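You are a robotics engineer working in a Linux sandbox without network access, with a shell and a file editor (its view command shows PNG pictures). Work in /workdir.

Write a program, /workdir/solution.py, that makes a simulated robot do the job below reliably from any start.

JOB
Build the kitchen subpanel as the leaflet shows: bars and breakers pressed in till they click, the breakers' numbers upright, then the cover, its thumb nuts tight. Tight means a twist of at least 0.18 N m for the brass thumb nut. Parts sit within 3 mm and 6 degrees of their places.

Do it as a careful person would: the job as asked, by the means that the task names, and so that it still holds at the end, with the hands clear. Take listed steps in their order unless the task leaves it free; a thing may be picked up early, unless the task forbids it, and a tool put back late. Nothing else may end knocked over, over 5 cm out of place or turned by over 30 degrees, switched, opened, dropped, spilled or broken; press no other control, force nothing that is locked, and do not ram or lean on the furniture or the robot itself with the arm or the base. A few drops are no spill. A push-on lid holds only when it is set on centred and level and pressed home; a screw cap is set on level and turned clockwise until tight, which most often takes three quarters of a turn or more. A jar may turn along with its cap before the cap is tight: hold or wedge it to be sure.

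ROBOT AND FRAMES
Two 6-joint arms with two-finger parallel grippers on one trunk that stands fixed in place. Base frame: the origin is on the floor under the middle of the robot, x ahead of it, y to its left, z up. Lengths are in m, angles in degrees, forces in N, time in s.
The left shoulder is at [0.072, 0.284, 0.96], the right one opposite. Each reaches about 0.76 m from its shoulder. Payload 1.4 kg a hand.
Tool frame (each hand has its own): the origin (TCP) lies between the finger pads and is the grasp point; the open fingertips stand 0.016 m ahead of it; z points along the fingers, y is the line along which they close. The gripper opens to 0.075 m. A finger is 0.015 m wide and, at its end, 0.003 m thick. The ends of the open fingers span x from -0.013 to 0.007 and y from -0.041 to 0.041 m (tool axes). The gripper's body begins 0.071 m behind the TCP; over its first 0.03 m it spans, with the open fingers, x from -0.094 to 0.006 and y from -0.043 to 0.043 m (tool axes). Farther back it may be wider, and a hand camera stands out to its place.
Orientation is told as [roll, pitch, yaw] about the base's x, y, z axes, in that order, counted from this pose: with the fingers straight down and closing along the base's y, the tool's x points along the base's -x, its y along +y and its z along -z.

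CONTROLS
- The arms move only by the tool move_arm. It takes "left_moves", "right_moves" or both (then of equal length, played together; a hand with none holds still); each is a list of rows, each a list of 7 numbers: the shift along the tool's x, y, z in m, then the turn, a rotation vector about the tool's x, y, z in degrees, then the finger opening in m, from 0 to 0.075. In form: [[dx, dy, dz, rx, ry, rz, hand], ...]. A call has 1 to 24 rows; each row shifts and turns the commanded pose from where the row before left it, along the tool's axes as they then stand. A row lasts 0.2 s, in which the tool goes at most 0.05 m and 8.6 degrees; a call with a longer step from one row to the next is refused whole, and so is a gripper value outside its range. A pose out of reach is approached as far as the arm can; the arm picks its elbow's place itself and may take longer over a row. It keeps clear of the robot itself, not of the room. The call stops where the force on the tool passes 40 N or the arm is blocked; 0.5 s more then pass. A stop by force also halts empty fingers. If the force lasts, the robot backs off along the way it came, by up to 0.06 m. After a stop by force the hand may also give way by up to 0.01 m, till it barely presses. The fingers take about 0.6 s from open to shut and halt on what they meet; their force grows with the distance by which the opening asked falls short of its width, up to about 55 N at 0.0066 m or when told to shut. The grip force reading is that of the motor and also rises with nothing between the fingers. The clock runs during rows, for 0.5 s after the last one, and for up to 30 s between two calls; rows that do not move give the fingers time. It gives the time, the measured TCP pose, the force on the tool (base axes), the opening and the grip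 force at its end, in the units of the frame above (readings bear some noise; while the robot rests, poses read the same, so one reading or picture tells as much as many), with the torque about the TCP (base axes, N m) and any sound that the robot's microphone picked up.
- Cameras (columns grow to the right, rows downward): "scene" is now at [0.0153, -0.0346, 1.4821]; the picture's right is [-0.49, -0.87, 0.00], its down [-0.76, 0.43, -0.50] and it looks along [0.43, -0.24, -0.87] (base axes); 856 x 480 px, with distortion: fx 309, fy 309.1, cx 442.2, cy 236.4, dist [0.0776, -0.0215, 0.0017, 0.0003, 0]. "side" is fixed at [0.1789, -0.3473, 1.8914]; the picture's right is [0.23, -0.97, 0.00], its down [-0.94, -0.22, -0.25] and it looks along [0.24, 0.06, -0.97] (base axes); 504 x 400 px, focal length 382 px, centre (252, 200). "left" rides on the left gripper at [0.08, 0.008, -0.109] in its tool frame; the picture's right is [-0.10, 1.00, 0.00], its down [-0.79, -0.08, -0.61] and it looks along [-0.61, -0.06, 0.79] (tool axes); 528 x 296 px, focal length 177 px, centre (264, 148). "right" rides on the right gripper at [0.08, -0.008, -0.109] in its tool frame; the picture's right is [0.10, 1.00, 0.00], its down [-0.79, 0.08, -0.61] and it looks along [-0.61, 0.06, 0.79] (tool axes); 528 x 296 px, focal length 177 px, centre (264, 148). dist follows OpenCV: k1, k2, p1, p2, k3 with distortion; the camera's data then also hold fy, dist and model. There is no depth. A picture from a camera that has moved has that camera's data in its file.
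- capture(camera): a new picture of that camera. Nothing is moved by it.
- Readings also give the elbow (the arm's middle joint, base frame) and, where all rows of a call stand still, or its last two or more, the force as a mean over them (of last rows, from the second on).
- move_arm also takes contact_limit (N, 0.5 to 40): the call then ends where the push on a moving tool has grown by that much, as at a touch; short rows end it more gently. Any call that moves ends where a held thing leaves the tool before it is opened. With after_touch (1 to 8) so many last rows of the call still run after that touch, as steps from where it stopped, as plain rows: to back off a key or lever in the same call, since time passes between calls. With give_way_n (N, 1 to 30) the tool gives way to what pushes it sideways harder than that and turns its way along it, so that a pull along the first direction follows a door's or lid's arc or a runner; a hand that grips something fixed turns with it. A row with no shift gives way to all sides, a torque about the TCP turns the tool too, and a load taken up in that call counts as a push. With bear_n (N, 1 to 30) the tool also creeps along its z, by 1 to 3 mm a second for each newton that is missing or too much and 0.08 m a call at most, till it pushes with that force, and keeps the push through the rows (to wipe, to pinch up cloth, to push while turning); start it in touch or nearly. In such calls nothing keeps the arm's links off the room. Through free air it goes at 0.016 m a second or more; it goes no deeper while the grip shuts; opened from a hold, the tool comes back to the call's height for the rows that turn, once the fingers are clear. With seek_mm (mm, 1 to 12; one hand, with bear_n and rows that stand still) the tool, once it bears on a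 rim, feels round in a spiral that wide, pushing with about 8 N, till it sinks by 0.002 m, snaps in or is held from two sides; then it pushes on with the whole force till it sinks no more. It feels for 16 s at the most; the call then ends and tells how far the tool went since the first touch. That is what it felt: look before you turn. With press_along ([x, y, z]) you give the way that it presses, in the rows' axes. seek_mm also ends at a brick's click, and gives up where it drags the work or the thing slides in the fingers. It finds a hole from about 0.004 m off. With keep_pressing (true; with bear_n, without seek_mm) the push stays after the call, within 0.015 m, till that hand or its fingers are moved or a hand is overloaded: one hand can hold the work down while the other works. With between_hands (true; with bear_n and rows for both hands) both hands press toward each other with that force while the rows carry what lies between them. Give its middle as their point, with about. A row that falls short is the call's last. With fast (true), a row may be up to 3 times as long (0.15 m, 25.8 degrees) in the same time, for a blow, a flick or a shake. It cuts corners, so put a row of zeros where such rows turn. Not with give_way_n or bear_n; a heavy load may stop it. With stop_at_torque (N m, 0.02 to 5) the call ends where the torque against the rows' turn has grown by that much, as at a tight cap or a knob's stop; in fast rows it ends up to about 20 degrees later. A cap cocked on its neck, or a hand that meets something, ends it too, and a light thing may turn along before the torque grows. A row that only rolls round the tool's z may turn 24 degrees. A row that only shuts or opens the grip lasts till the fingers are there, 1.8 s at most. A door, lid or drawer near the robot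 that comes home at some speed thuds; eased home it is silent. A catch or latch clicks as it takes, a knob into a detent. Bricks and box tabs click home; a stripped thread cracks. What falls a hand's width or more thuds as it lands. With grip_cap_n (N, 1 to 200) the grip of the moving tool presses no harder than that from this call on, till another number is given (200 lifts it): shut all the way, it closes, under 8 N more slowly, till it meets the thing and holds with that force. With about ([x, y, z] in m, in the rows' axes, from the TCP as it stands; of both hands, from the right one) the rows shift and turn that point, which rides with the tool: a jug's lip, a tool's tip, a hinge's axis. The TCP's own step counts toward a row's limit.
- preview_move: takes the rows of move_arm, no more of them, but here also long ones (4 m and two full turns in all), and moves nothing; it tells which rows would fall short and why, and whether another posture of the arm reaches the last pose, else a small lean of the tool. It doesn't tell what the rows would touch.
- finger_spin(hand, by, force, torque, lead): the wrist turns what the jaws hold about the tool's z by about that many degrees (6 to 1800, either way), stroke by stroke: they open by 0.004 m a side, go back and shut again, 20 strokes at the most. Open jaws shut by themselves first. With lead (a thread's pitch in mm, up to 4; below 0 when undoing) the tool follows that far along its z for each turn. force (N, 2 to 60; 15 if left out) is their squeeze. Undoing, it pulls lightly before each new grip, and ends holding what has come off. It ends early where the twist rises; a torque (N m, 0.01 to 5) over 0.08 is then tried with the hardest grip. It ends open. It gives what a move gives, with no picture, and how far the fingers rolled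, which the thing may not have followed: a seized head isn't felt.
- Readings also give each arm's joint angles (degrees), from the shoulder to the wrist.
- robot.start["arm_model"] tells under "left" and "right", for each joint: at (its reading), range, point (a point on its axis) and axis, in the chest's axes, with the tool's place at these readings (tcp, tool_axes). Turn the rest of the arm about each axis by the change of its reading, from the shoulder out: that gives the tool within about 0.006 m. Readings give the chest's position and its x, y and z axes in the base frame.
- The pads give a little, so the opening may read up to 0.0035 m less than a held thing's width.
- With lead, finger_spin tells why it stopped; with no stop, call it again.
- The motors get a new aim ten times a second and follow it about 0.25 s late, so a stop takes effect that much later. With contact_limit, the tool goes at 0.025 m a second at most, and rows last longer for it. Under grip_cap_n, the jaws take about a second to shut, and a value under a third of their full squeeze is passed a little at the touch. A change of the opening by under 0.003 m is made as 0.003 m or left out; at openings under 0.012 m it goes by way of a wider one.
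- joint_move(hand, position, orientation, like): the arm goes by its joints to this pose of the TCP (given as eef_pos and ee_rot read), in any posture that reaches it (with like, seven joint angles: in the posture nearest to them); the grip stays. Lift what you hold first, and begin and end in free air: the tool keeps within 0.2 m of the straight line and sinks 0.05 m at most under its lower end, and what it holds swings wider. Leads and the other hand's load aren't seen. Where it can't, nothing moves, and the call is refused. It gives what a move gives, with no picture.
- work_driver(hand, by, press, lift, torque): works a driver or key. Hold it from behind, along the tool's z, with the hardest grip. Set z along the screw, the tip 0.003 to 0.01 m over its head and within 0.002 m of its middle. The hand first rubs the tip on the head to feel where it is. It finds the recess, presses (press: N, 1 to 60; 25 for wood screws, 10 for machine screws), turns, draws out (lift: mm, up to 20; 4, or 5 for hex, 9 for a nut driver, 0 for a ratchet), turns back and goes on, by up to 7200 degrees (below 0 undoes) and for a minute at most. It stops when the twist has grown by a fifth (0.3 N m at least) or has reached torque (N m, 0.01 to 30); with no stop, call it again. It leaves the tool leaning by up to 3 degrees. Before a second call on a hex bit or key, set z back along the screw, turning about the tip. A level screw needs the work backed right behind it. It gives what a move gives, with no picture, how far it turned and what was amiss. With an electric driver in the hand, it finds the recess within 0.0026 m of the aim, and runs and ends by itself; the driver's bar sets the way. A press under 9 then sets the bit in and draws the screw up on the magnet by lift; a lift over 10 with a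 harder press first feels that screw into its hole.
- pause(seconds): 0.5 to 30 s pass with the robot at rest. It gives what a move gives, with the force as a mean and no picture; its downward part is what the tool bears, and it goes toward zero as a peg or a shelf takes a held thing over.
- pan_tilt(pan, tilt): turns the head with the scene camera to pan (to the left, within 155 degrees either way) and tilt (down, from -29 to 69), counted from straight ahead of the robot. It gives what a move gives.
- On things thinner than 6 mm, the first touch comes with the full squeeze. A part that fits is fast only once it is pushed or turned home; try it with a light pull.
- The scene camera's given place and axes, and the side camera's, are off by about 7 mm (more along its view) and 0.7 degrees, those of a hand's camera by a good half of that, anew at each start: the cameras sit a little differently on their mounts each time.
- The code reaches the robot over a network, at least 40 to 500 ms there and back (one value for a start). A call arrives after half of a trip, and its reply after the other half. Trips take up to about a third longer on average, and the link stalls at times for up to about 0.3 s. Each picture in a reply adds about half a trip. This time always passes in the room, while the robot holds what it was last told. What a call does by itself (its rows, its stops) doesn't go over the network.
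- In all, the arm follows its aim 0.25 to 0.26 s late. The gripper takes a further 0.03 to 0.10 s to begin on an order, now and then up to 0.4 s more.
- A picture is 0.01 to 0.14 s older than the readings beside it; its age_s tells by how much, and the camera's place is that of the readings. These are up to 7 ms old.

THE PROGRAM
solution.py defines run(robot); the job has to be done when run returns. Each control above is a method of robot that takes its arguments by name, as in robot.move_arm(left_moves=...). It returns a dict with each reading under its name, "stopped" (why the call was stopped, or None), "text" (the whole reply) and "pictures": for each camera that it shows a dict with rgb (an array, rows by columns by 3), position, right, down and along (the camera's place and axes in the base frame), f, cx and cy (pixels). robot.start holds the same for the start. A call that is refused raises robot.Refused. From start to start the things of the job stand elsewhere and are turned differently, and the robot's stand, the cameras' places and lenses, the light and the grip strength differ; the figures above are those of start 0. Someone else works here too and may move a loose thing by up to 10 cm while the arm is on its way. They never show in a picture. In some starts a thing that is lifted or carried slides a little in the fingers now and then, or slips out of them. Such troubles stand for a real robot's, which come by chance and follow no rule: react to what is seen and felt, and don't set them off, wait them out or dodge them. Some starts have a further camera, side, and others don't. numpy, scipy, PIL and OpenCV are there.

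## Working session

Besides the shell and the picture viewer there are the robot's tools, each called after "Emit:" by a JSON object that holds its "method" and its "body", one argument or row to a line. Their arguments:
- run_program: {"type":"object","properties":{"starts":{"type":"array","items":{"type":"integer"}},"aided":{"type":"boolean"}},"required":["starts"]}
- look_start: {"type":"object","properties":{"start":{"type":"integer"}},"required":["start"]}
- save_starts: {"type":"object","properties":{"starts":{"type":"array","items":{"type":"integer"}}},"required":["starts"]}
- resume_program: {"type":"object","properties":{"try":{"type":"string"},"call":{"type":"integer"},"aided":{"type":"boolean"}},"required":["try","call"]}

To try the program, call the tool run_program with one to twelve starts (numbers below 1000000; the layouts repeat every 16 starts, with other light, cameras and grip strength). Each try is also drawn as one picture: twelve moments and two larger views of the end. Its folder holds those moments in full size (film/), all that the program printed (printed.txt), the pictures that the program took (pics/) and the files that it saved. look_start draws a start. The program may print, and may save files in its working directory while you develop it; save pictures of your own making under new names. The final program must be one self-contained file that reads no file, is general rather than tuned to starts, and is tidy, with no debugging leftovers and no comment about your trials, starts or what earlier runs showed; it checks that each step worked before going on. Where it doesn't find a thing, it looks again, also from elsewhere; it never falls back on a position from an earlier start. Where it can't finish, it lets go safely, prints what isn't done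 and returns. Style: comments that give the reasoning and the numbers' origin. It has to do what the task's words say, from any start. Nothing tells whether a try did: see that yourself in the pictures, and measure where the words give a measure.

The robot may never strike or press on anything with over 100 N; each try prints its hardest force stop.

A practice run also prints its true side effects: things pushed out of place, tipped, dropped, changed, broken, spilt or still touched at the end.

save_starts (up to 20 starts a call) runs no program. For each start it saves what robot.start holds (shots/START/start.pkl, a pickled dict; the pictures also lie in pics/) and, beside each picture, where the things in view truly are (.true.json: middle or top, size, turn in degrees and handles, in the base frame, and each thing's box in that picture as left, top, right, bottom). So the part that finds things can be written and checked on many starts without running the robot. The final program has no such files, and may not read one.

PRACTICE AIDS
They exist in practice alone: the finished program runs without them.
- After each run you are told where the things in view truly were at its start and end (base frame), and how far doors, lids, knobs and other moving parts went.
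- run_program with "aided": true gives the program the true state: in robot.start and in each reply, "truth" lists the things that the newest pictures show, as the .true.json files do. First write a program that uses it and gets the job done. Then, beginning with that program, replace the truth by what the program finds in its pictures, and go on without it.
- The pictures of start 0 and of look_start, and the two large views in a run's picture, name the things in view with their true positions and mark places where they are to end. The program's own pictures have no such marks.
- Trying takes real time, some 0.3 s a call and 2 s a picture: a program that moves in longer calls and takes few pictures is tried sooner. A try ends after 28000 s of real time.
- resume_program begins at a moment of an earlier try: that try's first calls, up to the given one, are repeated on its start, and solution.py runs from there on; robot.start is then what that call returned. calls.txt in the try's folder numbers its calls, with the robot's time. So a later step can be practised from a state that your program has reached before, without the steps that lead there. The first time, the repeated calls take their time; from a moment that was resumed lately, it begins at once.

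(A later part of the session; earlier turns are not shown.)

```bash
cd /workdir && cat src/cell.py src/grips.py src/parts.py task.py
```

```text
from colours import *
from devlog import *  #dev


class Thing:
    """A part: its pose T (None: not known), and whether it is fitted."""

    def __init__(self, name, T=None):
        self.name, self.T, self.home = name, T, False
        self.lead = 0.0  # by how much the pictures so far favour this way to lie over the next best
        self.strayed, self.pulled = False, 0  # whether it has been lost, and how often it has been dragged
        self.pressed, self.turned = 0, 0  # how often it has been pressed again, and by how many degrees screwed down
        self.mishaps = 0.0  # per grasp: how much went wrong with it or one like it

    kind = property(lambda self: KINDS[self.name])
    shape = property(lambda self: self.kind.shape)
    middle = property(lambda self: apply(self.T, self.kind.middle))
    resting = property(lambda self: self.kind.resting(self.T))

    def blame(self, g, amount):
        """Makes grasp number g dearer, and those within some 30 degrees and 2 cm of it."""
        tools = self.kind.tools[:, :3] / (1, 1, 1, 0.03)
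        self.mishaps = self.mishaps + amount * np.exp(-2 * ((tools - tools[g]) ** 2).sum((1, 2)))


def planar(T, shift, turn, tip=0.0):
    """Prior spread (columns of a twist in T's axes) of a thing that rests on a level face."""
    R = T[:3, :3].T
    return np.block([[R * (shift, shift, tip * 0.03), np.zeros((3, 3))], [np.zeros((3, 3)), R * (tip, tip, turn)]])


def diagonal(*roots):
    return scipy.linalg.block_diag(*roots)


def loose(shift, turn):
    return np.diag([shift] * 3 + [rad(turn)] * 3)


class Cell:
    """The robot, what is known of the bench, and the moves and looks that all steps are made of."""

    def __init__(self, robot):
        self.robot, self.box, self.things, self.bench_colours = Listener(robot), None, [], {}
        self.arms = [Arm(self.robot, "left"), Arm(self.robot, "right")]
        # The thing in a hand, and the tool's pose in that thing's frame: as last seen, and as it was gripped.
        self.held = self.grasp = self.anchor = None
        self.down, self.slid = None, False  # the way its weight pulled when it was lifted (tool axes), and whether it followed
        self.arm, self.origin = self.arms[0], None  # the arm that moved last, and where it took the thing
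        self.phantoms = []  # where a closer look showed that a thing is not

    foot = property(lambda self: inv(self.grasp)[:3, 3])
    clicked = property(lambda self: [t for t in self.things if t.home and t.name.endswith(("bar", "breaker"))])

    def solids(self, *without):
        top = [block("bench", (1000 * BENCH_FRONT, 250), 950, (-50, 0))]
        return [(top, self.box), (BOX_SOLID, self.box), (TRUNK, np.eye(4))] + [([b], self.box) for b in FURNISHINGS] + [
            (t.kind.blocks, t.T) for t in self.things if t.T is not None and t is not self.held and t not in without]

    def balls(self, arm):
        balls = hand_balls(arm.width)
        if self.held and arm.load:
            load = apply(inv(self.grasp), lattice(self.held.shape.low, self.held.shape.high, 0.025))
            balls = np.r_[balls, np.c_[load, np.zeros(len(load))]]
        return balls

    def park(self, arm):
        goal = rad([65 if arm.hand == "left" else -65, -10, 10, -8, 0, 0])
        if np.abs(arm.joints() - goal).max() > rad(10):
            if self.box is None:
                arm.follow([np.r_[arm.joints()[0], goal[1:]], goal])
            else:
                self.travel(arm, goal)

    def travel(self, arm, goal, vias=()):
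        """Goes to these joint angles by way of the others, with the other arm out of the way."""
        if abs(goal[0] - rad(65 if arm.hand == "left" else -65)) > 1e-9:
            self.park(self.arms[1 - self.arms.index(arm)])
        self.arm, arm.fix = arm, np.eye(4)
        marks = [arm.joints(), *vias, goal]
        legs = [route(arm, start, end, self.solids(), self.balls(arm)) for start, end in zip(marks, marks[1:])]
        if None not in legs:
            arm.follow(sum(legs, []))
        elif vias:
            self.travel(arm, goal)
        else:
            raise Setback("no clear way for the arm")

    def viewpoint(self, arm, target, eye, roll=None, room=0.029):
        """Joint angles that bring the camera near the eye point, with the target above the fingers in its picture."""
        rng = np.random.default_rng(0)
        eyes = eye + rng.normal(size=(6000, 3)) * rng.uniform(0, 0.12, (6000, 1))
        sight = target - eyes
        sight /= np.linalg.norm(sight, axis=1, keepdims=True)
        right = np.cross(rng.normal(size=sight.shape), sight)
        right /= np.linalg.norm(right, axis=1, keepdims=True)
        T = pose(eyes, np.stack([right, np.cross(sight, right), sight], -1) @ rot(0, rad(-21))) @ inv(arm.mount)
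        joints, spare = arm.solve(T)
        cost = np.linalg.norm(eyes - eye, axis=1) + 0.03 * strain(joints, spare) + 0.01 * np.abs(joints[:, 4])
        cost += 0.01 * np.abs(joints[:, 5]) if roll is None else 0.05 * np.abs(joints[:, 5] - roll)
        order = np.argsort(cost)[:min(300, np.isfinite(cost).sum())]
        balls = self.balls(arm)
        clear = order[clearance(apply(T[order], balls[:, :3]), balls[:, 3], self.solids() + self.unseen()) > room]
        return joints[clear[0]] if len(clear) else None

    def unseen(self):
        """Till all things are found, the whole bench counts as covered to the height of the tallest."""
        known = self.things and all(t.T is not None for t in self.things)
        return [] if known else [([block("bench", 250, 950, (0, 105))], self.box)]

    def scene(self, cam=None, arm=None):
        """All placed things as (shape, pose), the box first, and the Things that go with them."""
        if self.held and arm:
            self.held.T = cam.T @ inv(arm.mount) @ inv(self.grasp)
        placed = [t for t in self.things if t.T is not None and (arm or t is not self.held)]
        return [(BOX, self.box)] + [(t.shape, t.T) for t in placed], [None] + placed

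    def locate(self, arm, cam, shift=0.003, turn=0.5):
        """Corrects the camera's pose by the box and what is fixed in it, if enough of that shows."""
        shapes, things = self.scene(cam, arm)
        guess, fixed = cam.T, [k for k, t in enumerate(things) if t is None or t.home]
        # The cover's holes leave it a millimetre or two of play on the studs.
        cover = [k for k in fixed[1:] if things[k].name == "cover"]
        fit = Fit(cam, shapes, fixed, cover, diagonal(loose(shift, turn), *[planar(self.box, 0.0012, rad(0.3)) for _ in cover]), BENCH)
        self.last_locate = (fit.count, max(fit.share[0], fit.borne), fit.x * 1e3, fit.share[0], fit.borne)  #dev
        if fit.count < 150 or max(fit.share[0], fit.borne) < 0.4:
            cam.T = guess
            return None
        arm.learn(cam.T, fit.spread[:6, :6])
        arm.believe(cam.T)
        return fit

    def calibrate(self, arm):
        """Four views of the box from different postures give the camera's mount and the joints' offsets."""
        side, views = 1 if arm.hand == "left" else -1, []
        for dx, dy, height, roll in ((-0.15, 0.1, 0.32, 0), (-0.05, 0.15, 0.27, 70), (-0.2, 0, 0.24, -60), (0, 0.05, 0.29, 0)):
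            joints = self.viewpoint(arm, apply(self.box, (0, 0, 0.03)), apply(self.box, (dx, side * dy, height)), side * rad(roll))
            if joints is not None:
                self.travel(arm, joints)
                views.append((arm.picture(), arm.read, arm.play))
        arm.mount = true_mount(arm.hand, [v[0] for v in views], arm.width)
        for k, (cam, arm.read, arm.play) in enumerate(views):
            arm.fix = np.eye(4)
            cam.T = arm.tool() @ arm.mount
            hide_gripper(cam, arm.mount, arm.width)
            self.locate(arm, cam, *((0.015, 2.5) if k == 0 else (0.007, 1.2)))
        return [v[0] for v in views]

    def refit(self, arm, cam, thing, shift=0.004, turn=4, tip=0.0):
        """Refines the pose of a resting thing in a picture. Returns the share of its edges that were found."""
        shapes, things = self.scene(cam, arm)
        k = things.index(thing)
        fit = Fit(cam, shapes, [k], [k], diagonal(np.zeros((6, 0)), planar(thing.T, shift, rad(turn), rad(tip))), BENCH)
        thing.T = fit.things[k][1]
        return fit
from room import *

# The place on a pad that grips: the middle of its last 10 mm.
PAD = np.array([-0.001, 0, 0.011])
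FINGERS = GRIPPER[(GRIPPER[:, 4] != 0) & (GRIPPER[:, 2] > 0)]


def grips(axis, width, bites, risk=0.0, fitting=False, step=10):
    """Grasps that close along one of a part's axes with the pads at the bites (mm), from all round that axis.

    Each is (tool pose in the part's frame, width, risk, whether the part may be fitted with it).
    For fitting, a bite's height is that of the fingers' lowest point, since that is what must clear the neighbours."""
    y, first = np.eye(3)[axis], -np.eye(3)[0 if axis == 2 else 2]
    turns = [np.c_[np.cross(s * y, z), s * y, z] for z in rot(axis, rad(np.arange(0, 360, step))) @ first for s in (1, -1)]
    tools = [pose(np.array(bite) / 1000 - R @ PAD, R) for bite in bites for R in turns]
    if fitting:
        tools = [up(T, -(((FINGERS[:, :3] - PAD) @ T[2, :3]) - FINGERS[:, 3]).min()) for T in tools if T[2, 2] < -0.45]
    return [(T, width / 1000, risk, fitting) for T in tools]


class Kind:
    """A kind of part: its shape, the ways it rests on the bench, and the ways to hold it."""

    def __init__(self, blocks, rests, grasps, alike=1, step=0.002):
        self.shape = Shape(blocks, step)
        self.blocks = [b for b in blocks if np.prod(b[1] - b[0]) > 5e-7]  # for collisions: without labels and screws
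        low, high = np.min([b[0] for b in self.blocks], 0), np.max([b[1] for b in self.blocks], 0)
        self.middle, self.size = (low + high) / 2, high - low
        self.rests = np.array([pose((0, 0, np.abs(R[2]) @ self.size / 2) - R @ self.middle, R) for R, _ in rests])
        self.fees = np.array([fee for _, fee in rests])
        self.turns = pose((0, 0, 0), rot(2, np.arange(alike) * 2 * np.pi / alike))
        tools, widths, risks, final = (np.array(v) for v in zip(*grasps))
        # With the jaws 2.5 mm off the part's faces, all else of the part has to be 2 mm from the gripper.
        keep = hand_gap(tools, widths + 0.005, [(self.blocks, np.eye(4))]) > 0.002
        clear = np.array([self.above_bench(T, tools, widths) for T in self.rests])
        keep &= clear.any(0)
        self.tools, self.widths, self.risks, self.final, self.clear = tools[keep], widths[keep], risks[keep], final[keep], clear[:, keep]
        self.outline = np.unique(np.concatenate([lattice(lo, hi, 0.015) for lo, hi, *_ in self.blocks]).round(3), axis=0)
        self.centre = np.average([(lo + hi) / 2 for lo, hi, *_ in self.blocks], 0, [np.prod(hi - lo) for lo, hi, *_ in self.blocks])

    def rest(self, T):
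        """The number of the way to rest that a pose (or each of several) comes nearest to."""
        return (T[..., 2, :3] @ self.rests[:, 2, :3].T).argmax(-1)

    def resting(self, T):
        """Whether it lies flat on the bench at this pose."""
        return np.abs((T - up(self.rests[self.rest(T)], BENCH))[2] / (1, 1, 1, 0.04)).max() < 0.03

    def alike(self, poses, T):
        """Which of the poses face the same way as T, to 50 degrees."""
        return np.einsum("nij,kij->nk", poses[:, :3, :3], (T @ self.turns)[:, :3, :3]).max(1) > 1 + 2 * np.cos(rad(50))

    def footprint(self, rest):
        """Points, in the part's frame, that cover what it stands over when it rests so, 8 mm above the bench."""
        P = apply(self.rests[rest], np.concatenate([lattice(lo, hi, 0.018) for lo, hi, *_ in self.blocks]))
        return apply(inv(self.rests[rest]), np.unique((P * (1, 1, 0) + (0, 0, 0.008)).round(3), axis=0))

    @staticmethod
    def above_bench(T, tools, widths):
        """Which grasps of a part resting at T point downward and keep the gripper off the bench."""
        tools = T @ tools
        return ((apply(tools, hand_balls(widths)[..., :3])[..., 2] - GRIPPER[:, 3]).min(1) > 0.0015) & (tools[:, 2, 2] < -0.2)


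# Ways to rest, each with the planner's fee for putting a part down so (infinite: it is only found so).
UPRIGHT = [(np.eye(3), 0.0)]
ON_SIDE = [(rot(0, rad(a)), 0.0) for a in (90, -90)]


def breaker(paint, poles):
    width, sides = poles * PITCH - 0.8, (0,) if poles == 1 else (-13, 0, 13)
    # Fitted by the number's half of the nose, shallow enough that the neighbours stop the fingers only 10 mm short.
    grasps = grips(1, width, [(7, 0, 51.5)], 0, True) + grips(1, width, [(x, 0, 32) for x in (-25, 25)], 0.2, step=15)
    grasps += grips(0, 40, [(0, y, 55) for y in sides], 0.1)
    grasps += grips(2, 45, [(x, y, 22.5) for x in (-31, 31) for y in sides], 0.2)
    return Kind(breaker_blocks(paint, poles), UPRIGHT + ON_SIDE + [(rot(1, rad(a)), 0.2) for a in (90, -90)], grasps)


def bar(paint, screw, half):
    grasps = [g for y in (0, 0.45, -0.45) + (0.8, -0.8) * (half > 36) for g in grips(0, 14, [(0, y * half, 12)], abs(y), True)]
    grasps += grips(0, 14, [(0, s * half / 2, 12) for s in (-1, 1)], 0.1)
    grasps += grips(2, 24, [(x, s * 0.6 * half, 12) for x in (-2.5, 2.5) for s in (-1, 0, 1)], 0.1)
    if half < 36:
        grasps += grips(1, 2 * half, [(x, 0, 14) for x in (-2.5, 2.5)], 0.8)
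    rests = UPRIGHT + [(rot(1, rad(a)), 0.0) for a in (90, -90)] + [(rot(0, rad(a)), 0.5) for a in (90, -90)]
    return Kind(bar_blocks(paint, screw, half), rests, grasps, 2)


KINDS = {"ground bar": bar("brass", "green", 50), "neutral bar": bar("tin", "tin", 35), "green breaker": breaker("green", 2),
         **{paint + " breaker": breaker(paint, 1) for paint in ("red", "blue", "white")},
         "cover": Kind(cover_blocks(), UPRIGHT, grips(0, 11, [(x, 0, 5) for x in (-40, 40)], 0, True, 5), step=0.004),
         "thumb nut": Kind(nut_blocks(), UPRIGHT, grips(1, 26, [(0, 0, 3.5)], 0, True, 5), 24, 0.0015)}
from hand import *

# The box, measured in close pictures (mm). Its frame: middle of its foot, x away from the robot, y to the left.
PITCH, TRAY_FLOOR, POCKET_FLOOR, RIM, STUD_TIP = 25.4, 14, 24, 62, 78
STUDS = [(x, y) for x in (82, -82) for y in (132, -132)]
POCKETS = [(68, 0, 50), (-68, 58, 35), (-68, -58, 35)]  # middle, and half the length of its bar


def box_blocks():
    blocks = frame("steel", 100, 150, (0, RIM), 3)
    blocks += [block("floor", 97, 147, (0, 3)), block("black", 43, 131.6, (3, TRAY_FLOOR))]
    blocks += frame("black", 43, 131.6, (TRAY_FLOOR, 17.5), 4.4) + frame("black", 43, 131.6, (17.5, 20.3), 0.6)
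    for x, y in STUDS:
        sx, sy = np.sign(x), np.sign(y)
        blocks += [block("steel", (67 * sx, 97 * sx), (117 * sy, 147 * sy), (RIM - 2, RIM)), disc("tin", x, y, 2.8, (RIM, STUD_TIP))]
    for x, y, half in POCKETS:
        xs, ys = (x - 10.8, x + 10.8), (y - half - 4, y + half + 4)
        blocks += [block("black", xs, ys, (3, POCKET_FLOOR))]
        blocks += frame("black", xs, ys, (POCKET_FLOOR, 24.6), 3.3) + frame("black", xs, ys, (24.6, 27.5), 0.6)
    blocks += [block("copper", (3.8, 24.2), 125.4, (TRAY_FLOOR, TRAY_FLOOR + 0.3))]
    return blocks + [block("copper", 22.5, (y - 0.8, y + 0.8), (TRAY_FLOOR, 26.7)) for y in (np.arange(10) - 4.5) * PITCH]


BOX = Shape(box_blocks(), 0.004)
NOSE = 61  # the height of a breaker's coloured top


def breaker_blocks(paint, poles):
    """A breaker in its own frame: middle of its foot, x from the toggle towards the number."""
    half, toggle = poles * PITCH / 2 - 0.4, 5.3 + (poles - 1) * PITCH / 2
    return [block("body", 38, half, (0, 45)), block(paint, 20, half, (45, NOSE)), block("black", (-12.8, -5.6), toggle, (NOSE, 69))] + [
        disc("brass", -29, (k - (poles - 1) / 2) * PITCH, 3.5, (45, 45.5)) for k in range(poles)]


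def bar_blocks(paint, screw, half):
    """A bar along y, with a screw on top and a hole across every 10 mm."""
    ys = np.arange(10 - half, half, 10)
    return [block("black", 7, half, (0, 7.8)), block(paint, 7, half, (7.8, 24))] + [disc(screw, 0, y, 3.4, (24, 26)) for y in ys] + [
        block("hole", 7.1, (y - 2.1, y + 2.1), (13.7, 17.9), 0) for y in ys]


def cover_blocks():
    blocks = [block("steel", (22.3 * s, 100 * s), 150, (0, 2)) for s in (-1, 1)]
    blocks += [block("steel", 22.3, (128.7 * s, 150 * s), (0, 2)) for s in (-1, 1)]
    blocks += [block("body", (34.5 * s, 45.5 * s), 24.5, (2, 19.5)) for s in (-1, 1)]
    blocks += [block("yellow", (58, 88), 55, (2, 2.1)), block("white", (-88, -58), 55, (2, 2.1))]
    return blocks + [disc("bench", x, y, 3.8, (2, 2.1)) for x, y in STUDS]


def nut_blocks():
    return [disc("nut", 0, 0, 8, (0, 3.6)), disc("nut", 0, 0, 13, (3.6, 15)), disc("hole", 0, 0, 3.3, (15, 15.1))]
from heldset import *
from cl import ents
import time
CASES={'045_start124':[96,111,206,217,123,134,181,244,289],'045_start119':[260,271,290,303],'045_start120':[191,207,224],'042_start62':[86]}
def cases():
    if os.path.exists('data/askew.pk'): return pickle.load(open('data/askew.pk','rb'))
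    out=[]
    for run,ns in CASES.items():
        S=snaps(run)
        for e in ents(run):
            if e['n']>max(ns): break
            if e['n'] in ns and e['n'] in S: out.append((run,e['n'],S[e['n']],e))
    pickle.dump(out,open('data/askew.pk','wb'));return out
def err(C,t,T,e):
    bx=TRUEBOX(C)@inv(C.box);m=apply(bx@T,t.kind.middle);x=[x for x in e['truth'] if 'long' in x['name']][0]
    return 'err %s tilt %.0f/%d yaw %.0f/%.0f'%(fmt((np.array(x['centre'])-m)*1e3,0),np.degrees(np.arccos(T[2,2])),x['tilt'],np.degrees(np.arctan2(T[1,1],T[0,1]))%180,x['yaw']%180)
if __name__=='__main__':
  for run,n,blob,e in cases():
    C,arm,cam=load(blob,e);t=[t for t in C.things if t.name=='ground bar'][0];C.locate(arm,cam);t0=time.time()
    poses=detect(C,[cam],t,t.middle,0.04,askew=True)
    print(run[-3:],n,len(poses),'%.1fs'%(time.time()-t0),end=' ')
    if not poses: print();continue
    print(err(C,t,poses[0],e),end=' | ')
    for k in range(2):
        poses,merits,borne=judge(C,arm,cam,t,poses)
    k=merits.argmax();print(k,err(C,t,poses[k],e),'m %.2f s %.2f'%(C.last_judge[0][k],C.last_judge[2][k]),'%.1fs'%(time.time()-t0))
```

```bash
cd /workdir && cat src/plan.py
```

```text
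from search import *

# Setting a thing down, the hand swings in by this much over its last 12 mm.
SWING = 0.004


def lookout(T):
    """Where the tool waits before it goes to the grasp T: its camera high enough to see the thing's foot from 30 degrees up."""
    height = np.clip(BENCH + 0.095 - T[..., 2, 3] - T[..., 2, :3] @ (EYE - (0, 0, 0.03)), 0.025, 0.085)
    return pose(np.multiply.outer(height, (0, 0, 1))) @ back(T, 0.03)


def squint(tools, solids):
    """A cost for a poor view while a part is fitted: from under 45 degrees up, errors along the line of sight hardly show."""
    rise = np.arcsin(tools[:, 2, :3] @ (EYE - PAD) / np.linalg.norm(EYE - PAD))
    return (np.maximum(rad(45) - rise, 0) / rad(12)) ** 2 + 12 * blind(up(tools, 0.01), up(tools, 0.01), solids[1:])


def blind(views, tools, solids):
    """Whether something stands between the camera, with the tool at each of the views, and the pads' place at the tool poses."""
    sight = np.linspace(apply(views, EYE[None])[:, 0], apply(tools, PAD[None])[:, 0], 24, axis=1)[:, 1:-2]
    return clearance(sight, np.full(sight.shape[1], 0.003), solids, 0.001) < 0


def crowding(gap):
    """A cost for little room: none from 5 mm on, and no go under 1 mm, the arm's usual error."""
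    return np.where(gap > 0.001, 3 * np.maximum(1 - gap / 0.005, 0) ** 2, np.inf)


def room_at(kind, poses, solids):
    """The gap between the solids and a part at each of these poses, all of one way to rest."""
    points = kind.footprint(kind.rest(poses[0]))
    return clearance(apply(poses, points), np.zeros(len(points)), solids[1:])


def stops_for(cell, thing, without=(), avoid=()):
    """Poses on the bench in which a thing may be put down, well apart and near enough to an arm, and a toll for each.

    avoid: points, each with the distance to keep from it."""
    kind, solids = thing.kind, cell.solids(thing, *without)
    grid = lattice((BENCH_FRONT + 0.06, -0.56, 0.012), (0.1, 0.44, 0.012), 0.012)[::2]
    P = apply(cell.box, grid)
    hulls = [([(np.min([b[0] for b in blocks], 0), np.max([b[1] for b in blocks], 0))], T) for blocks, T in solids[1:]]
    room = clearance(P[:, None], np.zeros(1), hulls, 0.2) - np.sort(kind.size)[1] / 2
    reach = np.min([np.linalg.norm(P[:, :2] - base[:2], axis=1) for base in BASE.values()], 0)
    score = np.where((room > 0.004) & (reach < 0.56), np.minimum(room, 0.07) - 0.02 * np.abs(grid[:, 1]), -np.inf)
    for point, radius in avoid:
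        score[np.linalg.norm(P - point, axis=1) < radius] = -np.inf
    spots = foremost(pose(P * (1, 1, 0) + (0, 0, BENCH)), score, 18, 0.06).reshape(-1, 1, 4, 4)
    stops = [(spots @ pose(R=rot(2, rad(np.arange(0, 360, 30)))) @ T).reshape(-1, 4, 4) for T in kind.rests]
    gaps = np.concatenate([room_at(kind, poses, solids) if len(poses) else [] for poses in stops])
    tolls = 0.6 * (1 - gaps / 0.03) + np.repeat(kind.fees, len(stops[0]))
    return np.concatenate(stops)[gaps > 0.007], tolls[gaps > 0.007]


def tightness(arms, tools, widths, solids, spare=0.0):
    """For each arm, the cost of the little room that it has at these grasps and on its way from them, with so much to spare."""
    openings = np.minimum(widths + 0.008, 0.075)
    gap = np.minimum(hand_gap(tools, openings, solids[1:]), hand_gap(lookout(tools), openings, solids) - 0.004) - spare
    gap = np.minimum(gap, hand_gap(tools, openings, solids[:1]) + 0.002)
    # Shut on the thing, the fingers must not pinch a neighbour that stands in line with it.
    gap = np.minimum(gap, hand_gap(tools, widths - 0.006, solids[1:]) + 0.003)
    return [crowding(np.minimum(gap, clearance(link_balls(arm, arm.solve(tools)[0]), np.full(5, 0.04), solids)))
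            + 0.2 * strain(*arm.solve(lookout(tools))) + 3 * blind(lookout(tools), tools, solids[1:]) for arm in arms]


def plan(cell, thing, goals, fees, entry=None, allowed=None, without=()):
    """The cheapest way to bring a thing to one of the goal poses, with stops on the bench to take it anew.

    entry: the move back from a goal to where a part that is fitted comes from. allowed: by arm, goal and grasp, which will do.
    Returns the cost and the steps, each (arm, grasp number, pose to take it at, pose to leave it at)."""
    kind, solids = thing.kind, cell.solids(thing, *without)
    stops, tolls = stops_for(cell, thing, without)
    starts = thing.T @ kind.turns
    poses, first, last = np.concatenate([starts, stops, goals]), len(starts), len(starts) + len(stops)
    usable = kind.clear[kind.rest(poses)]
    usable[:first] = True
    if entry is not None or allowed is not None:
        usable[last:] = kind.final if allowed is None else allowed.any(0)
    cost, (p, g) = np.full((2,) + usable.shape, np.inf, np.float32), np.nonzero(usable)
    for a, arm in enumerate(cell.arms):
        tools = poses[p] @ kind.tools[g]
        cost[a, p, g] = strain(*arm.solve(tools)) + (kind.risks + thing.mishaps)[g] / 2 + 0.3 * (1 + tools[:, 2, 2])
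        if entry is not None:
            fit = p >= last
            cost[a, p[fit], g[fit]] += strain(*arm.solve(entry @ tools[fit]), 0.5) / 2
    if allowed is not None:
        cost[:, last:][~allowed] = np.inf

    def check(p):
        """Adds what takes long to work out, and so is worked out only for poses that a plan wants."""
        g = np.nonzero(np.isfinite(cost[:, p]).any(0))[0]
        if len(g):
            tools = poses[p] @ kind.tools[g]
            cost[:, p, g] += tightness(cell.arms, tools, kind.widths[g], solids, SWING * (first <= p < last))
            if entry is not None and p >= last:
                cost[:, p, g] += squint(tools, solids)

    checked = set()
    while True:
        # What it costs from each pose on, by going back from the goals; each pick costs 1.5.
        togo = [np.r_[np.full(last, np.inf), fees].astype(np.float32)]
        for _ in range(4):
            held = (cost + togo[-1][:, None]).min(1, keepdims=True)
            togo.append(np.r_[((cost + held).min((0, 2)) + 1.5)[:last] + np.r_[np.zeros(first), tolls], fees].astype(np.float32))
        p, steps = togo[-1][:first].argmin(), []
        total, wanted = togo[-1][p], {p}
        if not np.isfinite(total):
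            return total, None
        while p < last:
            ahead = cost + togo[-2 - len(steps)][:, None]
            a, g = np.unravel_index((cost[:, p] + ahead.min(1)).argmin(), cost[:, p].shape)
            order = np.argsort(ahead[a, :, g])[:6]
            steps.append((cell.arms[a], g, poses[p], poses[order[0]]))
            p = order[0]
            wanted |= {p} if p in checked else set(order)
        if wanted <= checked:
            return total, steps
        for p in (wanted | set(range(first)) | set(range(last, len(poses))[:24])) - checked:
            check(p)
            checked.add(p)


def detour(cell, arm, goal):
    """Postures by way of which the held thing gets to the joint angles goal over a side wall of the box, not over its front.

    The bench ends 0.15 m before the box, so what falls on the front wall tumbles to the floor."""
    start, middle, balls = arm.joints(), apply(inv(cell.grasp), cell.held.kind.middle), cell.balls(arm)
    a, b = (apply(inv(cell.box) @ arm.place(joints), middle) for joints in (start, goal))
    if (a[0] < -0.1) == (b[0] < -0.1) or abs(a[1] + (b[1] - a[1]) * (-0.1 - a[0]) / (b[0] - a[0])) > 0.19:
        return []
    for y in sorted((0.215, -0.215), key=lambda y: abs(y - a[1]) + abs(y - b[1])):
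        vias = []
        for share, x in zip((0.3, 0.7), (-0.165, -0.02)[::1 if a[0] < b[0] else -1]):
            place, joints = apply(cell.box, (x, y, 0)), start + share * (goal - start)
            joints[0] = np.arctan2(*(place - BASE[arm.hand])[1::-1])
            tools = pose(place - apply(arm.place(joints), middle) + np.outer(np.arange(0.04, 0.2, 0.01), (0, 0, 1))) @ arm.place(joints)
            joints, spare = arm.solve(tools)
            vias += list(joints[(strain(joints, spare) < 2) & (clearance(apply(tools, balls[:, :3]), balls[:, 3], cell.solids()) > 0.025)][:1])
        if len(vias) == 2:
            return vias
    return []


def drag_hand(cell, points, solids):
    """The cost, the arm, the poses of its shut gripper and the point of that which best follow these points on top of a thing."""
    yaws, leans, rolls = rad(np.mgrid[-45:46:15, 0:71:7, -110:111:22].reshape(3, -1))
    options = []
    for arm in cell.arms:
        R = rot(2, np.arctan2(*(points.mean(0) - BASE[arm.hand])[1::-1]) + yaws) @ rot(1, -leans) @ rot(2, rolls) @ DOWN
        low = FINGERS[((R @ FINGERS[:, :3].T)[:, 2] - FINGERS[:, 3]).argmin(1)]
        tips = low[:, :3] - low[:, 3:4] * R[:, 2]
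        tools = pose(points[:, None] - (R @ tips[..., None])[..., 0], R)
        cost = strain(*arm.solve(tools)).max(0) + strain(*arm.solve(lookout(tools[0]))) / 4 + leans / 2 + 200 * np.maximum(0.014 - tips[:, 2], 0)
        # With the camera's side down, the fingers touch with a smooth edge.
        cost += 6 * np.maximum(-R[:, 2, 0] - 0.25, 0)
        for some in np.array_split(np.argsort(cost)[:min(np.isfinite(cost).sum(), 240)], 6):
            if len(some):
                costs = cost[some] + crowding(hand_gap(up(tools[:, some], 0.005).reshape(-1, 4, 4), 0.0, solids).reshape(-1, len(some)).min(0))
                k = some[costs.argmin()]
                options.append((costs.min(), arm, tools[:, k], tips[k]))
                if costs.min() <= cost[some[-1]]:
                    break
    return min(options, key=lambda option: option[0], default=(np.inf,))


def pulls(kind, T, solids):
    """What straight pulls with a fingertip on top can do to a part that rests at T: (pose after, start, end) for each.

    The part follows the finger like a trailer. How fast it swings round was measured on a breaker."""
    rest = kind.rests[kind.rest(T)]
    half, middle = np.abs(rest[:3, :3]) @ kind.size / 2, apply(rest, kind.middle)
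    flat, starts = np.array([(0, 0, 0), (1, 0, 0), (-1, 0, 0), (0, 1, 0), (0, -1, 0)]) * 0.0055, []
    lo, hi = np.sort(apply(rest, [b[:2] for b in kind.blocks]), 1).transpose(1, 0, 2)
    for spot in (middle + half * 0.7 * np.mgrid[-1:2, -1:2, 0:1].reshape(3, -1).T) * (1, 1, 0):
        tops = [(hi[:, 2] * ((lo <= p) & (p <= hi))[:, :2].all(1)).max() for p in spot + flat]
        if np.ptp(tops) < 0.001 < tops[0]:
            starts.append(apply(T @ inv(rest), spot + (0, 0, tops[0])))
    angles = rad(np.arange(0, 360, 30))
    steps = np.tile(0.015 * np.c_[np.cos(angles), np.sin(angles), 0 * angles], (len(starts), 1))
    starts = np.repeat(np.reshape(starts, (-1, 3)), len(angles), 0)
    poses, ends, found = np.tile(T, (len(starts), 1, 1)), starts, []
    least = min(room_at(kind, T[None], solids)[0] - 0.0005, 0.005)
    for k in range(12):
        if len(poses):
            lever = (ends - apply(poses, kind.centre[None])[:, 0]) * (1, 1, 0)
            turn = np.cross(lever, steps)[:, 2] / (1.2 * half[:2] @ half[:2] + (lever ** 2).sum(1))
            poses, ends = pose(ends + steps, rot(2, turn)) @ pose(-ends) @ poses, ends + steps
            free = (room_at(kind, poses, solids) > least) & (apply(inv(solids[0][1]), ends)[:, 0] > BENCH_FRONT + 0.05)
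            poses, starts, ends, steps = poses[free], starts[free], ends[free], steps[free]
            # A pull of one step would be lost in the arm's give.
            found += zip(poses, starts, ends) if k else []
    return found


def effort(cell, thing, T, solids):
    """The cost of the easiest grasp on a thing that rests at T."""
    kind = thing.kind
    g = kind.clear[kind.rest(T)]
    tools = (T @ kind.turns[::len(kind.turns) // 8 + 1, None] @ kind.tools[g]).reshape(-1, 4, 4)
    widths, risks = (np.resize(v[g], len(tools)) for v in (kind.widths, kind.risks + thing.mishaps))
    costs = np.array([strain(*arm.solve(tools)) + risks for arm in cell.arms])
    some = np.nonzero(costs.min(0) < 4)[0]
    return (costs[:, some] + tightness(cell.arms, tools[some], widths[some], solids)).min() if len(some) else np.inf


def plan_pull(cell, thing, without, most):
    """The first of up to three pulls that bring a thing to where it is easy to take, if they cost less than most."""
    kind, solids, rng = thing.kind, cell.solids(thing, *without), np.random.default_rng(int(cell.arm.reply["t"]))

    def hand_cost(T, start, end):
        return drag_hand(cell, np.linspace(start, end, 3), solids)[0]

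    parents, seen = [(0.0, thing.T, None)], set()
    for _ in range(3):
        children = []
        for cost, T, first in parents:
            children += [(cost + 1 + 6 * np.linalg.norm(pull[2] - pull[1]), first or pull, pull) for pull in pulls(kind, T, solids)]
        fresh, best = [], (most, None)
        for cost, first, pull in sorted(children, key=lambda child: child[0]):
            key = tuple((pull[0][:2] / (0.4, 0.4, 0.4, 0.02)).round().ravel())
            if key not in seen and cost < best[0] - 0.5 and len(fresh) < 500:
                seen.add(key), fresh.append((cost, first, pull))
                # The swing is uncertain by some ten degrees.
                middle = apply(pull[0], kind.middle)
                for turn in (0, -0.2, 0.2):
                    if cost < best[0]:
                        cost += effort(cell, thing, pose(middle, rot(2, turn)) @ pose(-middle) @ pull[0], solids) / 2
                if cost < best[0]:
                    best = min(best, (cost + hand_cost(*pull) / 2, first), key=lambda option: option[0])
        if best[1] is not None:
            note("pull", thing.name, "%.1f" % best[0], thing.pulled, len(without))  #dev
            return best[1]
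        parents = [(cost + hand_cost(*pull) / 2, pull[0], first) for cost, first, pull in (fresh[k] for k in rng.permutation(len(fresh))[:16])]
        parents = [parent for parent in parents if parent[0] < most - 2]
    return None


def behind(cell, thing):
    """Whether a thing lies on the bench behind the box, or by one of its far corners."""
    x, y, _ = apply(inv(cell.box), thing.middle)
    return thing.resting and x > 0.1 and abs(y) < 0.2


def remoteness(cell, kind, poses):
    """How far a part at each of these poses has yet to be pushed: out from behind the box, off the back edge, and to an arm."""
    middles = apply(poses, kind.middle[None])[:, 0]
    x, y, _ = apply(inv(cell.box), middles).T
    rays = [(middles - base) @ (1, 1j, 0) for base in BASE.values()]
    # A leaning hand takes a long part best where that points at the arm.
    across = np.ptp(kind.size) * poses[:, :3, kind.size.argmax()] @ (1, 1j, 0)
    reach = np.min([np.maximum(np.abs(ray), 0.5) + np.abs((across / ray).imag * ray) for ray in rays], 0)
    return reach + 1.5 * (x > 0.1) * np.maximum(0.23 - np.abs(y), 0) + 2 * np.maximum(x - 0.17, 0)


def shoves(cell, thing):
    """The best straight pushes on a thing with an upright face 2 cm wide. Each is tried out as meant, and 5 mm to either side.

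    Each is (the face's normal, its place every 3 cm of the way, the gain up to there, the loose parts in the way)."""
    kind, rest = thing.kind, thing.kind.rests[thing.kind.rest(thing.T)]
    level, half = thing.T @ inv(rest), (np.abs(rest[:3, :3]) @ kind.size)[:2] / 2
    others = [t for t in cell.things if t.T is not None and not t.home and t not in (thing, cell.held) and t.name != "cover"]
    solids = cell.solids(thing, *others)
    # Places and directions on the bench are complex numbers here, in the thing's frame as it lies.
    grid = lattice((*-half, 0), (*half, 0), 0.005)[::2, :2]
    outward = np.sign(grid) * (np.abs(grid) > half - 1e-6) @ (1, 1j)
    rim, outward = grid[outward != 0] @ (1, 1j), outward[outward != 0]
    angles, slants, sides, errors = np.mgrid[0:360:10, -20:21:20, -30:31:10, -5:6:5].reshape(4, -1)
    normal, way = np.exp(1j * rad([angles, angles + slants]))
    ahead = rim / way[:, None] - 0.001j * sides[:, None]
    face = (np.where(np.abs(ahead.imag) < 0.025, ahead.real, 0).min(1) - 0.012 + 0.001j * sides) * way
    middle, spin, holds, free = 0 * way, 1 + 0 * way, np.ones(len(way), bool), np.ones(len(way), bool)
    least, far = min(room_at(kind, thing.T[None], solids)[0] - 0.001, 0.002), remoteness(cell, kind, thing.T[None])
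    faces, gains, met = [face], [np.zeros(len(way) // 3)], [np.zeros((len(others), len(way)), bool)]
    for _ in range(10):
        for _ in range(6):
            face = face + 0.005 * way
            P = (spin[:, None] * rim + (middle - face)[:, None]) / normal[:, None] - 0.001j * errors[:, None]
            depths = np.where(np.abs(P.imag) < 0.01, np.maximum(-P.real, 0), 0)
            # The deepest point goes with the face, till the face's edge slides off a side that is 45 degrees aslant.
            depth, lever, side = depths.max(1), spin * rim[depths.argmax(1)], spin * outward[depths.argmax(1)] / way
            holds &= (depth == 0) | (np.abs(side) > 1.1) | (side.real < -0.7)
            step = way * depth * holds
            turn = np.exp(1j * (step * lever.conj()).imag / (half @ half + np.abs(lever) ** 2))
            middle, spin = middle + step + lever * (1 - turn), spin * turn
        poses = level @ pose(np.c_[middle.real, middle.imag, 0 * sides], rot(2, np.angle(spin))) @ rest
        free &= room_at(kind, poses, solids) > least
        met.append(met[-1] | np.reshape([room_at(kind, poses, [None, (t.kind.blocks, t.T)]) < 0.008 for t in others], met[0].shape))
        # To take a part out of the way is worth 4 cm.
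        gain = np.where(free, far - remoteness(cell, kind, poses) - 0.04 * met[-1].sum(0), -1)
        faces.append(face), gains.append(gain.reshape(-1, 3).mean(1) - 0.002 * len(faces))
    gains, found = np.array(gains), []
    for k in gains.max(0).reshape(36, -1).argmax(1) + np.arange(36) * (gains.shape[1] // 36):
        count = gains[:, k].argmax() + 1
        points = np.r_[normal[3 * k], np.array(faces)[:count, 3 * k]]
        points = np.c_[points.real, points.imag, np.zeros(count + 1)]
        blocking = [t for t, hit in zip(others, met[count - 1][:, 3 * k:3 * k + 3]) if hit.any()]
        found.append((level[:3, :3] @ points[0], apply(level, points[1:]), gains[:count, k], blocking))
    return sorted((shove for shove in found if shove[2][-1] > 0.02), key=lambda shove: -shove[2][-1])[:10]


def rakings(cell, thing, rake, shove, grasps, arms):
    """Ways to make a push with the broad side of another part, held by one of these grasps, as far as the arm gets.

    Each is (cost, arm, number of the grasp, the rake's poses along the way); the best come first."""
    normal, path, gains, blocking = shove
    solids, corners, found = cell.solids(thing, rake, *blocking), rake.kind.outline, []
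    # The side stays upright, or it would ride up on the thing; about its normal the rake may tilt as it likes.
    facing = rot(2, np.arctan2(normal[1], normal[0])) @ rot(0, rad(np.arange(0, 360, 15)))
    R = (facing[:, None] @ rot(2, rad([0, 180]) - rad(90) * rake.kind.size.argmin())).reshape(-1, 3, 3)
    P = corners @ R.transpose(0, 2, 1)
    low = np.ma.masked_where(np.repeat(P[..., 2:] > P[..., 2:].min(1, keepdims=True) + 0.01, 3, 2), P)
    feet = np.c_[low.mean(1).data[:, :2], P[..., 2].min(1)] + normal * rake.kind.size.min() / 2
    narrow = 2 * np.maximum(1 - (low * np.cross(normal, (0, 0, 1))).sum(2).ptp(1).data / 0.04, 0)
    poses = pose(path[:, None] - feet, R)
    room = clearance(apply(poses.reshape(-1, 4, 4), corners), np.zeros(len(corners)), solids[1:]).reshape(len(path), -1)
    room[0] = np.minimum(room[0], clearance(apply(poses[0], corners), np.zeros(len(corners)), [(thing.kind.blocks, thing.T)]))
    for arm in arms:
        r, g = np.nonzero(((R[:, None] @ grasps[:, :3, 2:3])[..., 2, 0] < -0.25) & (room[0] > 0.004)[:, None])
        cost, best = np.zeros(len(r)), {}
        for k in range(len(path)):
            tools = poses[k, r] @ grasps[g]
            here = strain(*arm.solve(tools)) + crowding(room[k, r] / 2)
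            for some in np.array_split(np.nonzero(here < 6)[0], len(r) // 2000 + 1):
                if len(some):
                    here[some] += crowding(hand_gap(tools[some], 0.025, solids + [(thing.kind.blocks, thing.T)] * (k == 0)) / 2.5)
            keep = np.argsort(np.maximum(cost, here))[:min((here < 6).sum(), 400)]
            r, g, cost = r[keep], g[keep], np.maximum(cost, here)[keep]
            for total, n, m in zip(cost + narrow[r] + 25 * (0.6 - gains[k]), r, g) if gains[k] > 0.02 else ():
                best[m] = min(best.get(m, (np.inf,)), (total, arm, m, poses[:k + 1, n]), key=lambda option: option[0])
            if not len(r):
                break
        found += best.values()
    return sorted(found, key=lambda option: option[0])


def plan_raking(cell, thing):
    """The push that best fetches a thing, the part to make it with, and the steps that bring that there; or None."""
    rakes = [t for t in cell.things if t.T is not None and not t.home and t is not thing and t.name.endswith(("bar", "breaker"))]
    # Of each shape, the one that is easiest to take.
    rakes = {tuple(t.kind.size): t for t in sorted(rakes, key=lambda t: -effort(cell, t, t.T, cell.solids(t)))}.values()
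    choices = []
    for shove in shoves(cell, thing):
        for rake in rakes:
            if rake not in shove[3] and all(25 * (0.6 - shove[2][-1]) < choice[0][0][0] - 1 for choice in choices):
                options = rakings(cell, thing, rake, shove, rake.kind.tools, cell.arms)[:40]
                choices += [(options, shove, rake)] * bool(options)
    best = np.inf, None
    for options, shove, rake in sorted(choices, key=lambda choice: choice[0][0][0])[:4]:
        allowed = np.zeros((2, len(options), len(rake.kind.tools)), bool)
        for k, (_, arm, g, _) in enumerate(options):
            allowed[cell.arms.index(arm), k, g] = True
        goals, fees = np.array([option[3][0] for option in options]), np.array([option[0] for option in options])
        cost, steps = plan(cell, rake, up(goals, 0.003), 3 * fees, None, allowed, shove[3]) if 3 * fees[0] + 2 < best[0] else best
        best = (cost, (shove, rake, steps)) if cost < best[0] else best
    return best[1]


def seat(x, y, z):
    return pose(np.array([x, y, z]) / 1000)


def blade(k):
    return seat(0, (4.5 - k) * PITCH, TRAY_FLOOR)


# The leaflet's steps 2 to 8: each part and its seat in the box's frame. Blades count from the left.
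LEAFLET = ([("ground bar", seat(*POCKETS[0][:2], POCKET_FLOOR))] + [("neutral bar", seat(x, y, POCKET_FLOOR)) for x, y, _ in POCKETS[1:]]
           + [("green breaker", blade(3.5))] + [("red breaker", blade(k)) for k in (0, 5, 6)]
           + [("blue breaker", blade(k)) for k in (1, 7, 9)] + [("white breaker", blade(k)) for k in (2, 8)]
           + [("cover", seat(0, 0, RIM))] + [("thumb nut", seat(x, y, RIM + 2)) for x, y in STUDS])


# A breaker's dark body looks this much farther from the robot than it is.
LOOKS_FARTHER = 0.0012
# A nut drops down its stud till it is six turns of 1 mm from the cover.
THREAD, TURNS = 0.0056, 6


def neighbours(cell, S, width):
    """The sides (1 left, -1 right) on which a breaker of this width has a fitted one next to its seat, the nearer arm's first."""
    offsets = [(inv(S) @ t.T)[1, 3] for t in cell.things if t.home and "breaker" in t.name]
    return sorted((np.sign(y) for y in offsets if abs(y) < width / 2 + 0.03), reverse=bool(S[1, 3] > 0))


def rolled(S, side, depth, roll, gap=0.0):
    """A breaker rolled towards one side: its low edge so deep under that neighbour's top, its face so far from it."""
    edge = pose((0, side * 0.0123, 0))
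    return S @ pose((0, side * (0.0008 - gap - depth * np.tan(rad(roll))), NOSE / 1000 - depth)) @ edge @ pose(R=rot(0, -side * rad(roll))) @ inv(edge)


def goals_for(cell, name, S):
    """The poses in which a part may be let go over its seat S, a fee for each, and the move back to where it comes from."""
    kind = KINDS[name]
    if "bar" in name:
        # Beyond the upright hand's reach a bar goes in tilted on its near edge; under 31 degrees it falls onto its foot.
        tilts, edge = np.arange(0, 25, 4), pose((-0.007, 0, 0))
        poses = S @ pose(np.outer(tilts > 0, (-0.001, 0, 0))) @ edge @ pose(R=rot(1, -rad(tilts))) @ inv(edge)
        return (poses[:, None] @ kind.turns).reshape(-1, 4, 4), np.repeat((tilts / 12) ** 2, 2), pose((0, 0, 0.012))
    if "breaker" in name:
        sides, goal = neighbours(cell, S, kind.size[1]), up(S, 0.014)
        return goal[None], np.zeros(1), (rolled(S, sides[0], -0.012, 7) if len(sides) == 2 else up(S, 0.05)) @ inv(goal)
    return up(S, 0.002 if name == "cover" else THREAD) @ kind.turns, np.zeros(len(kind.turns)), pose((0, 0, 0.025))
```

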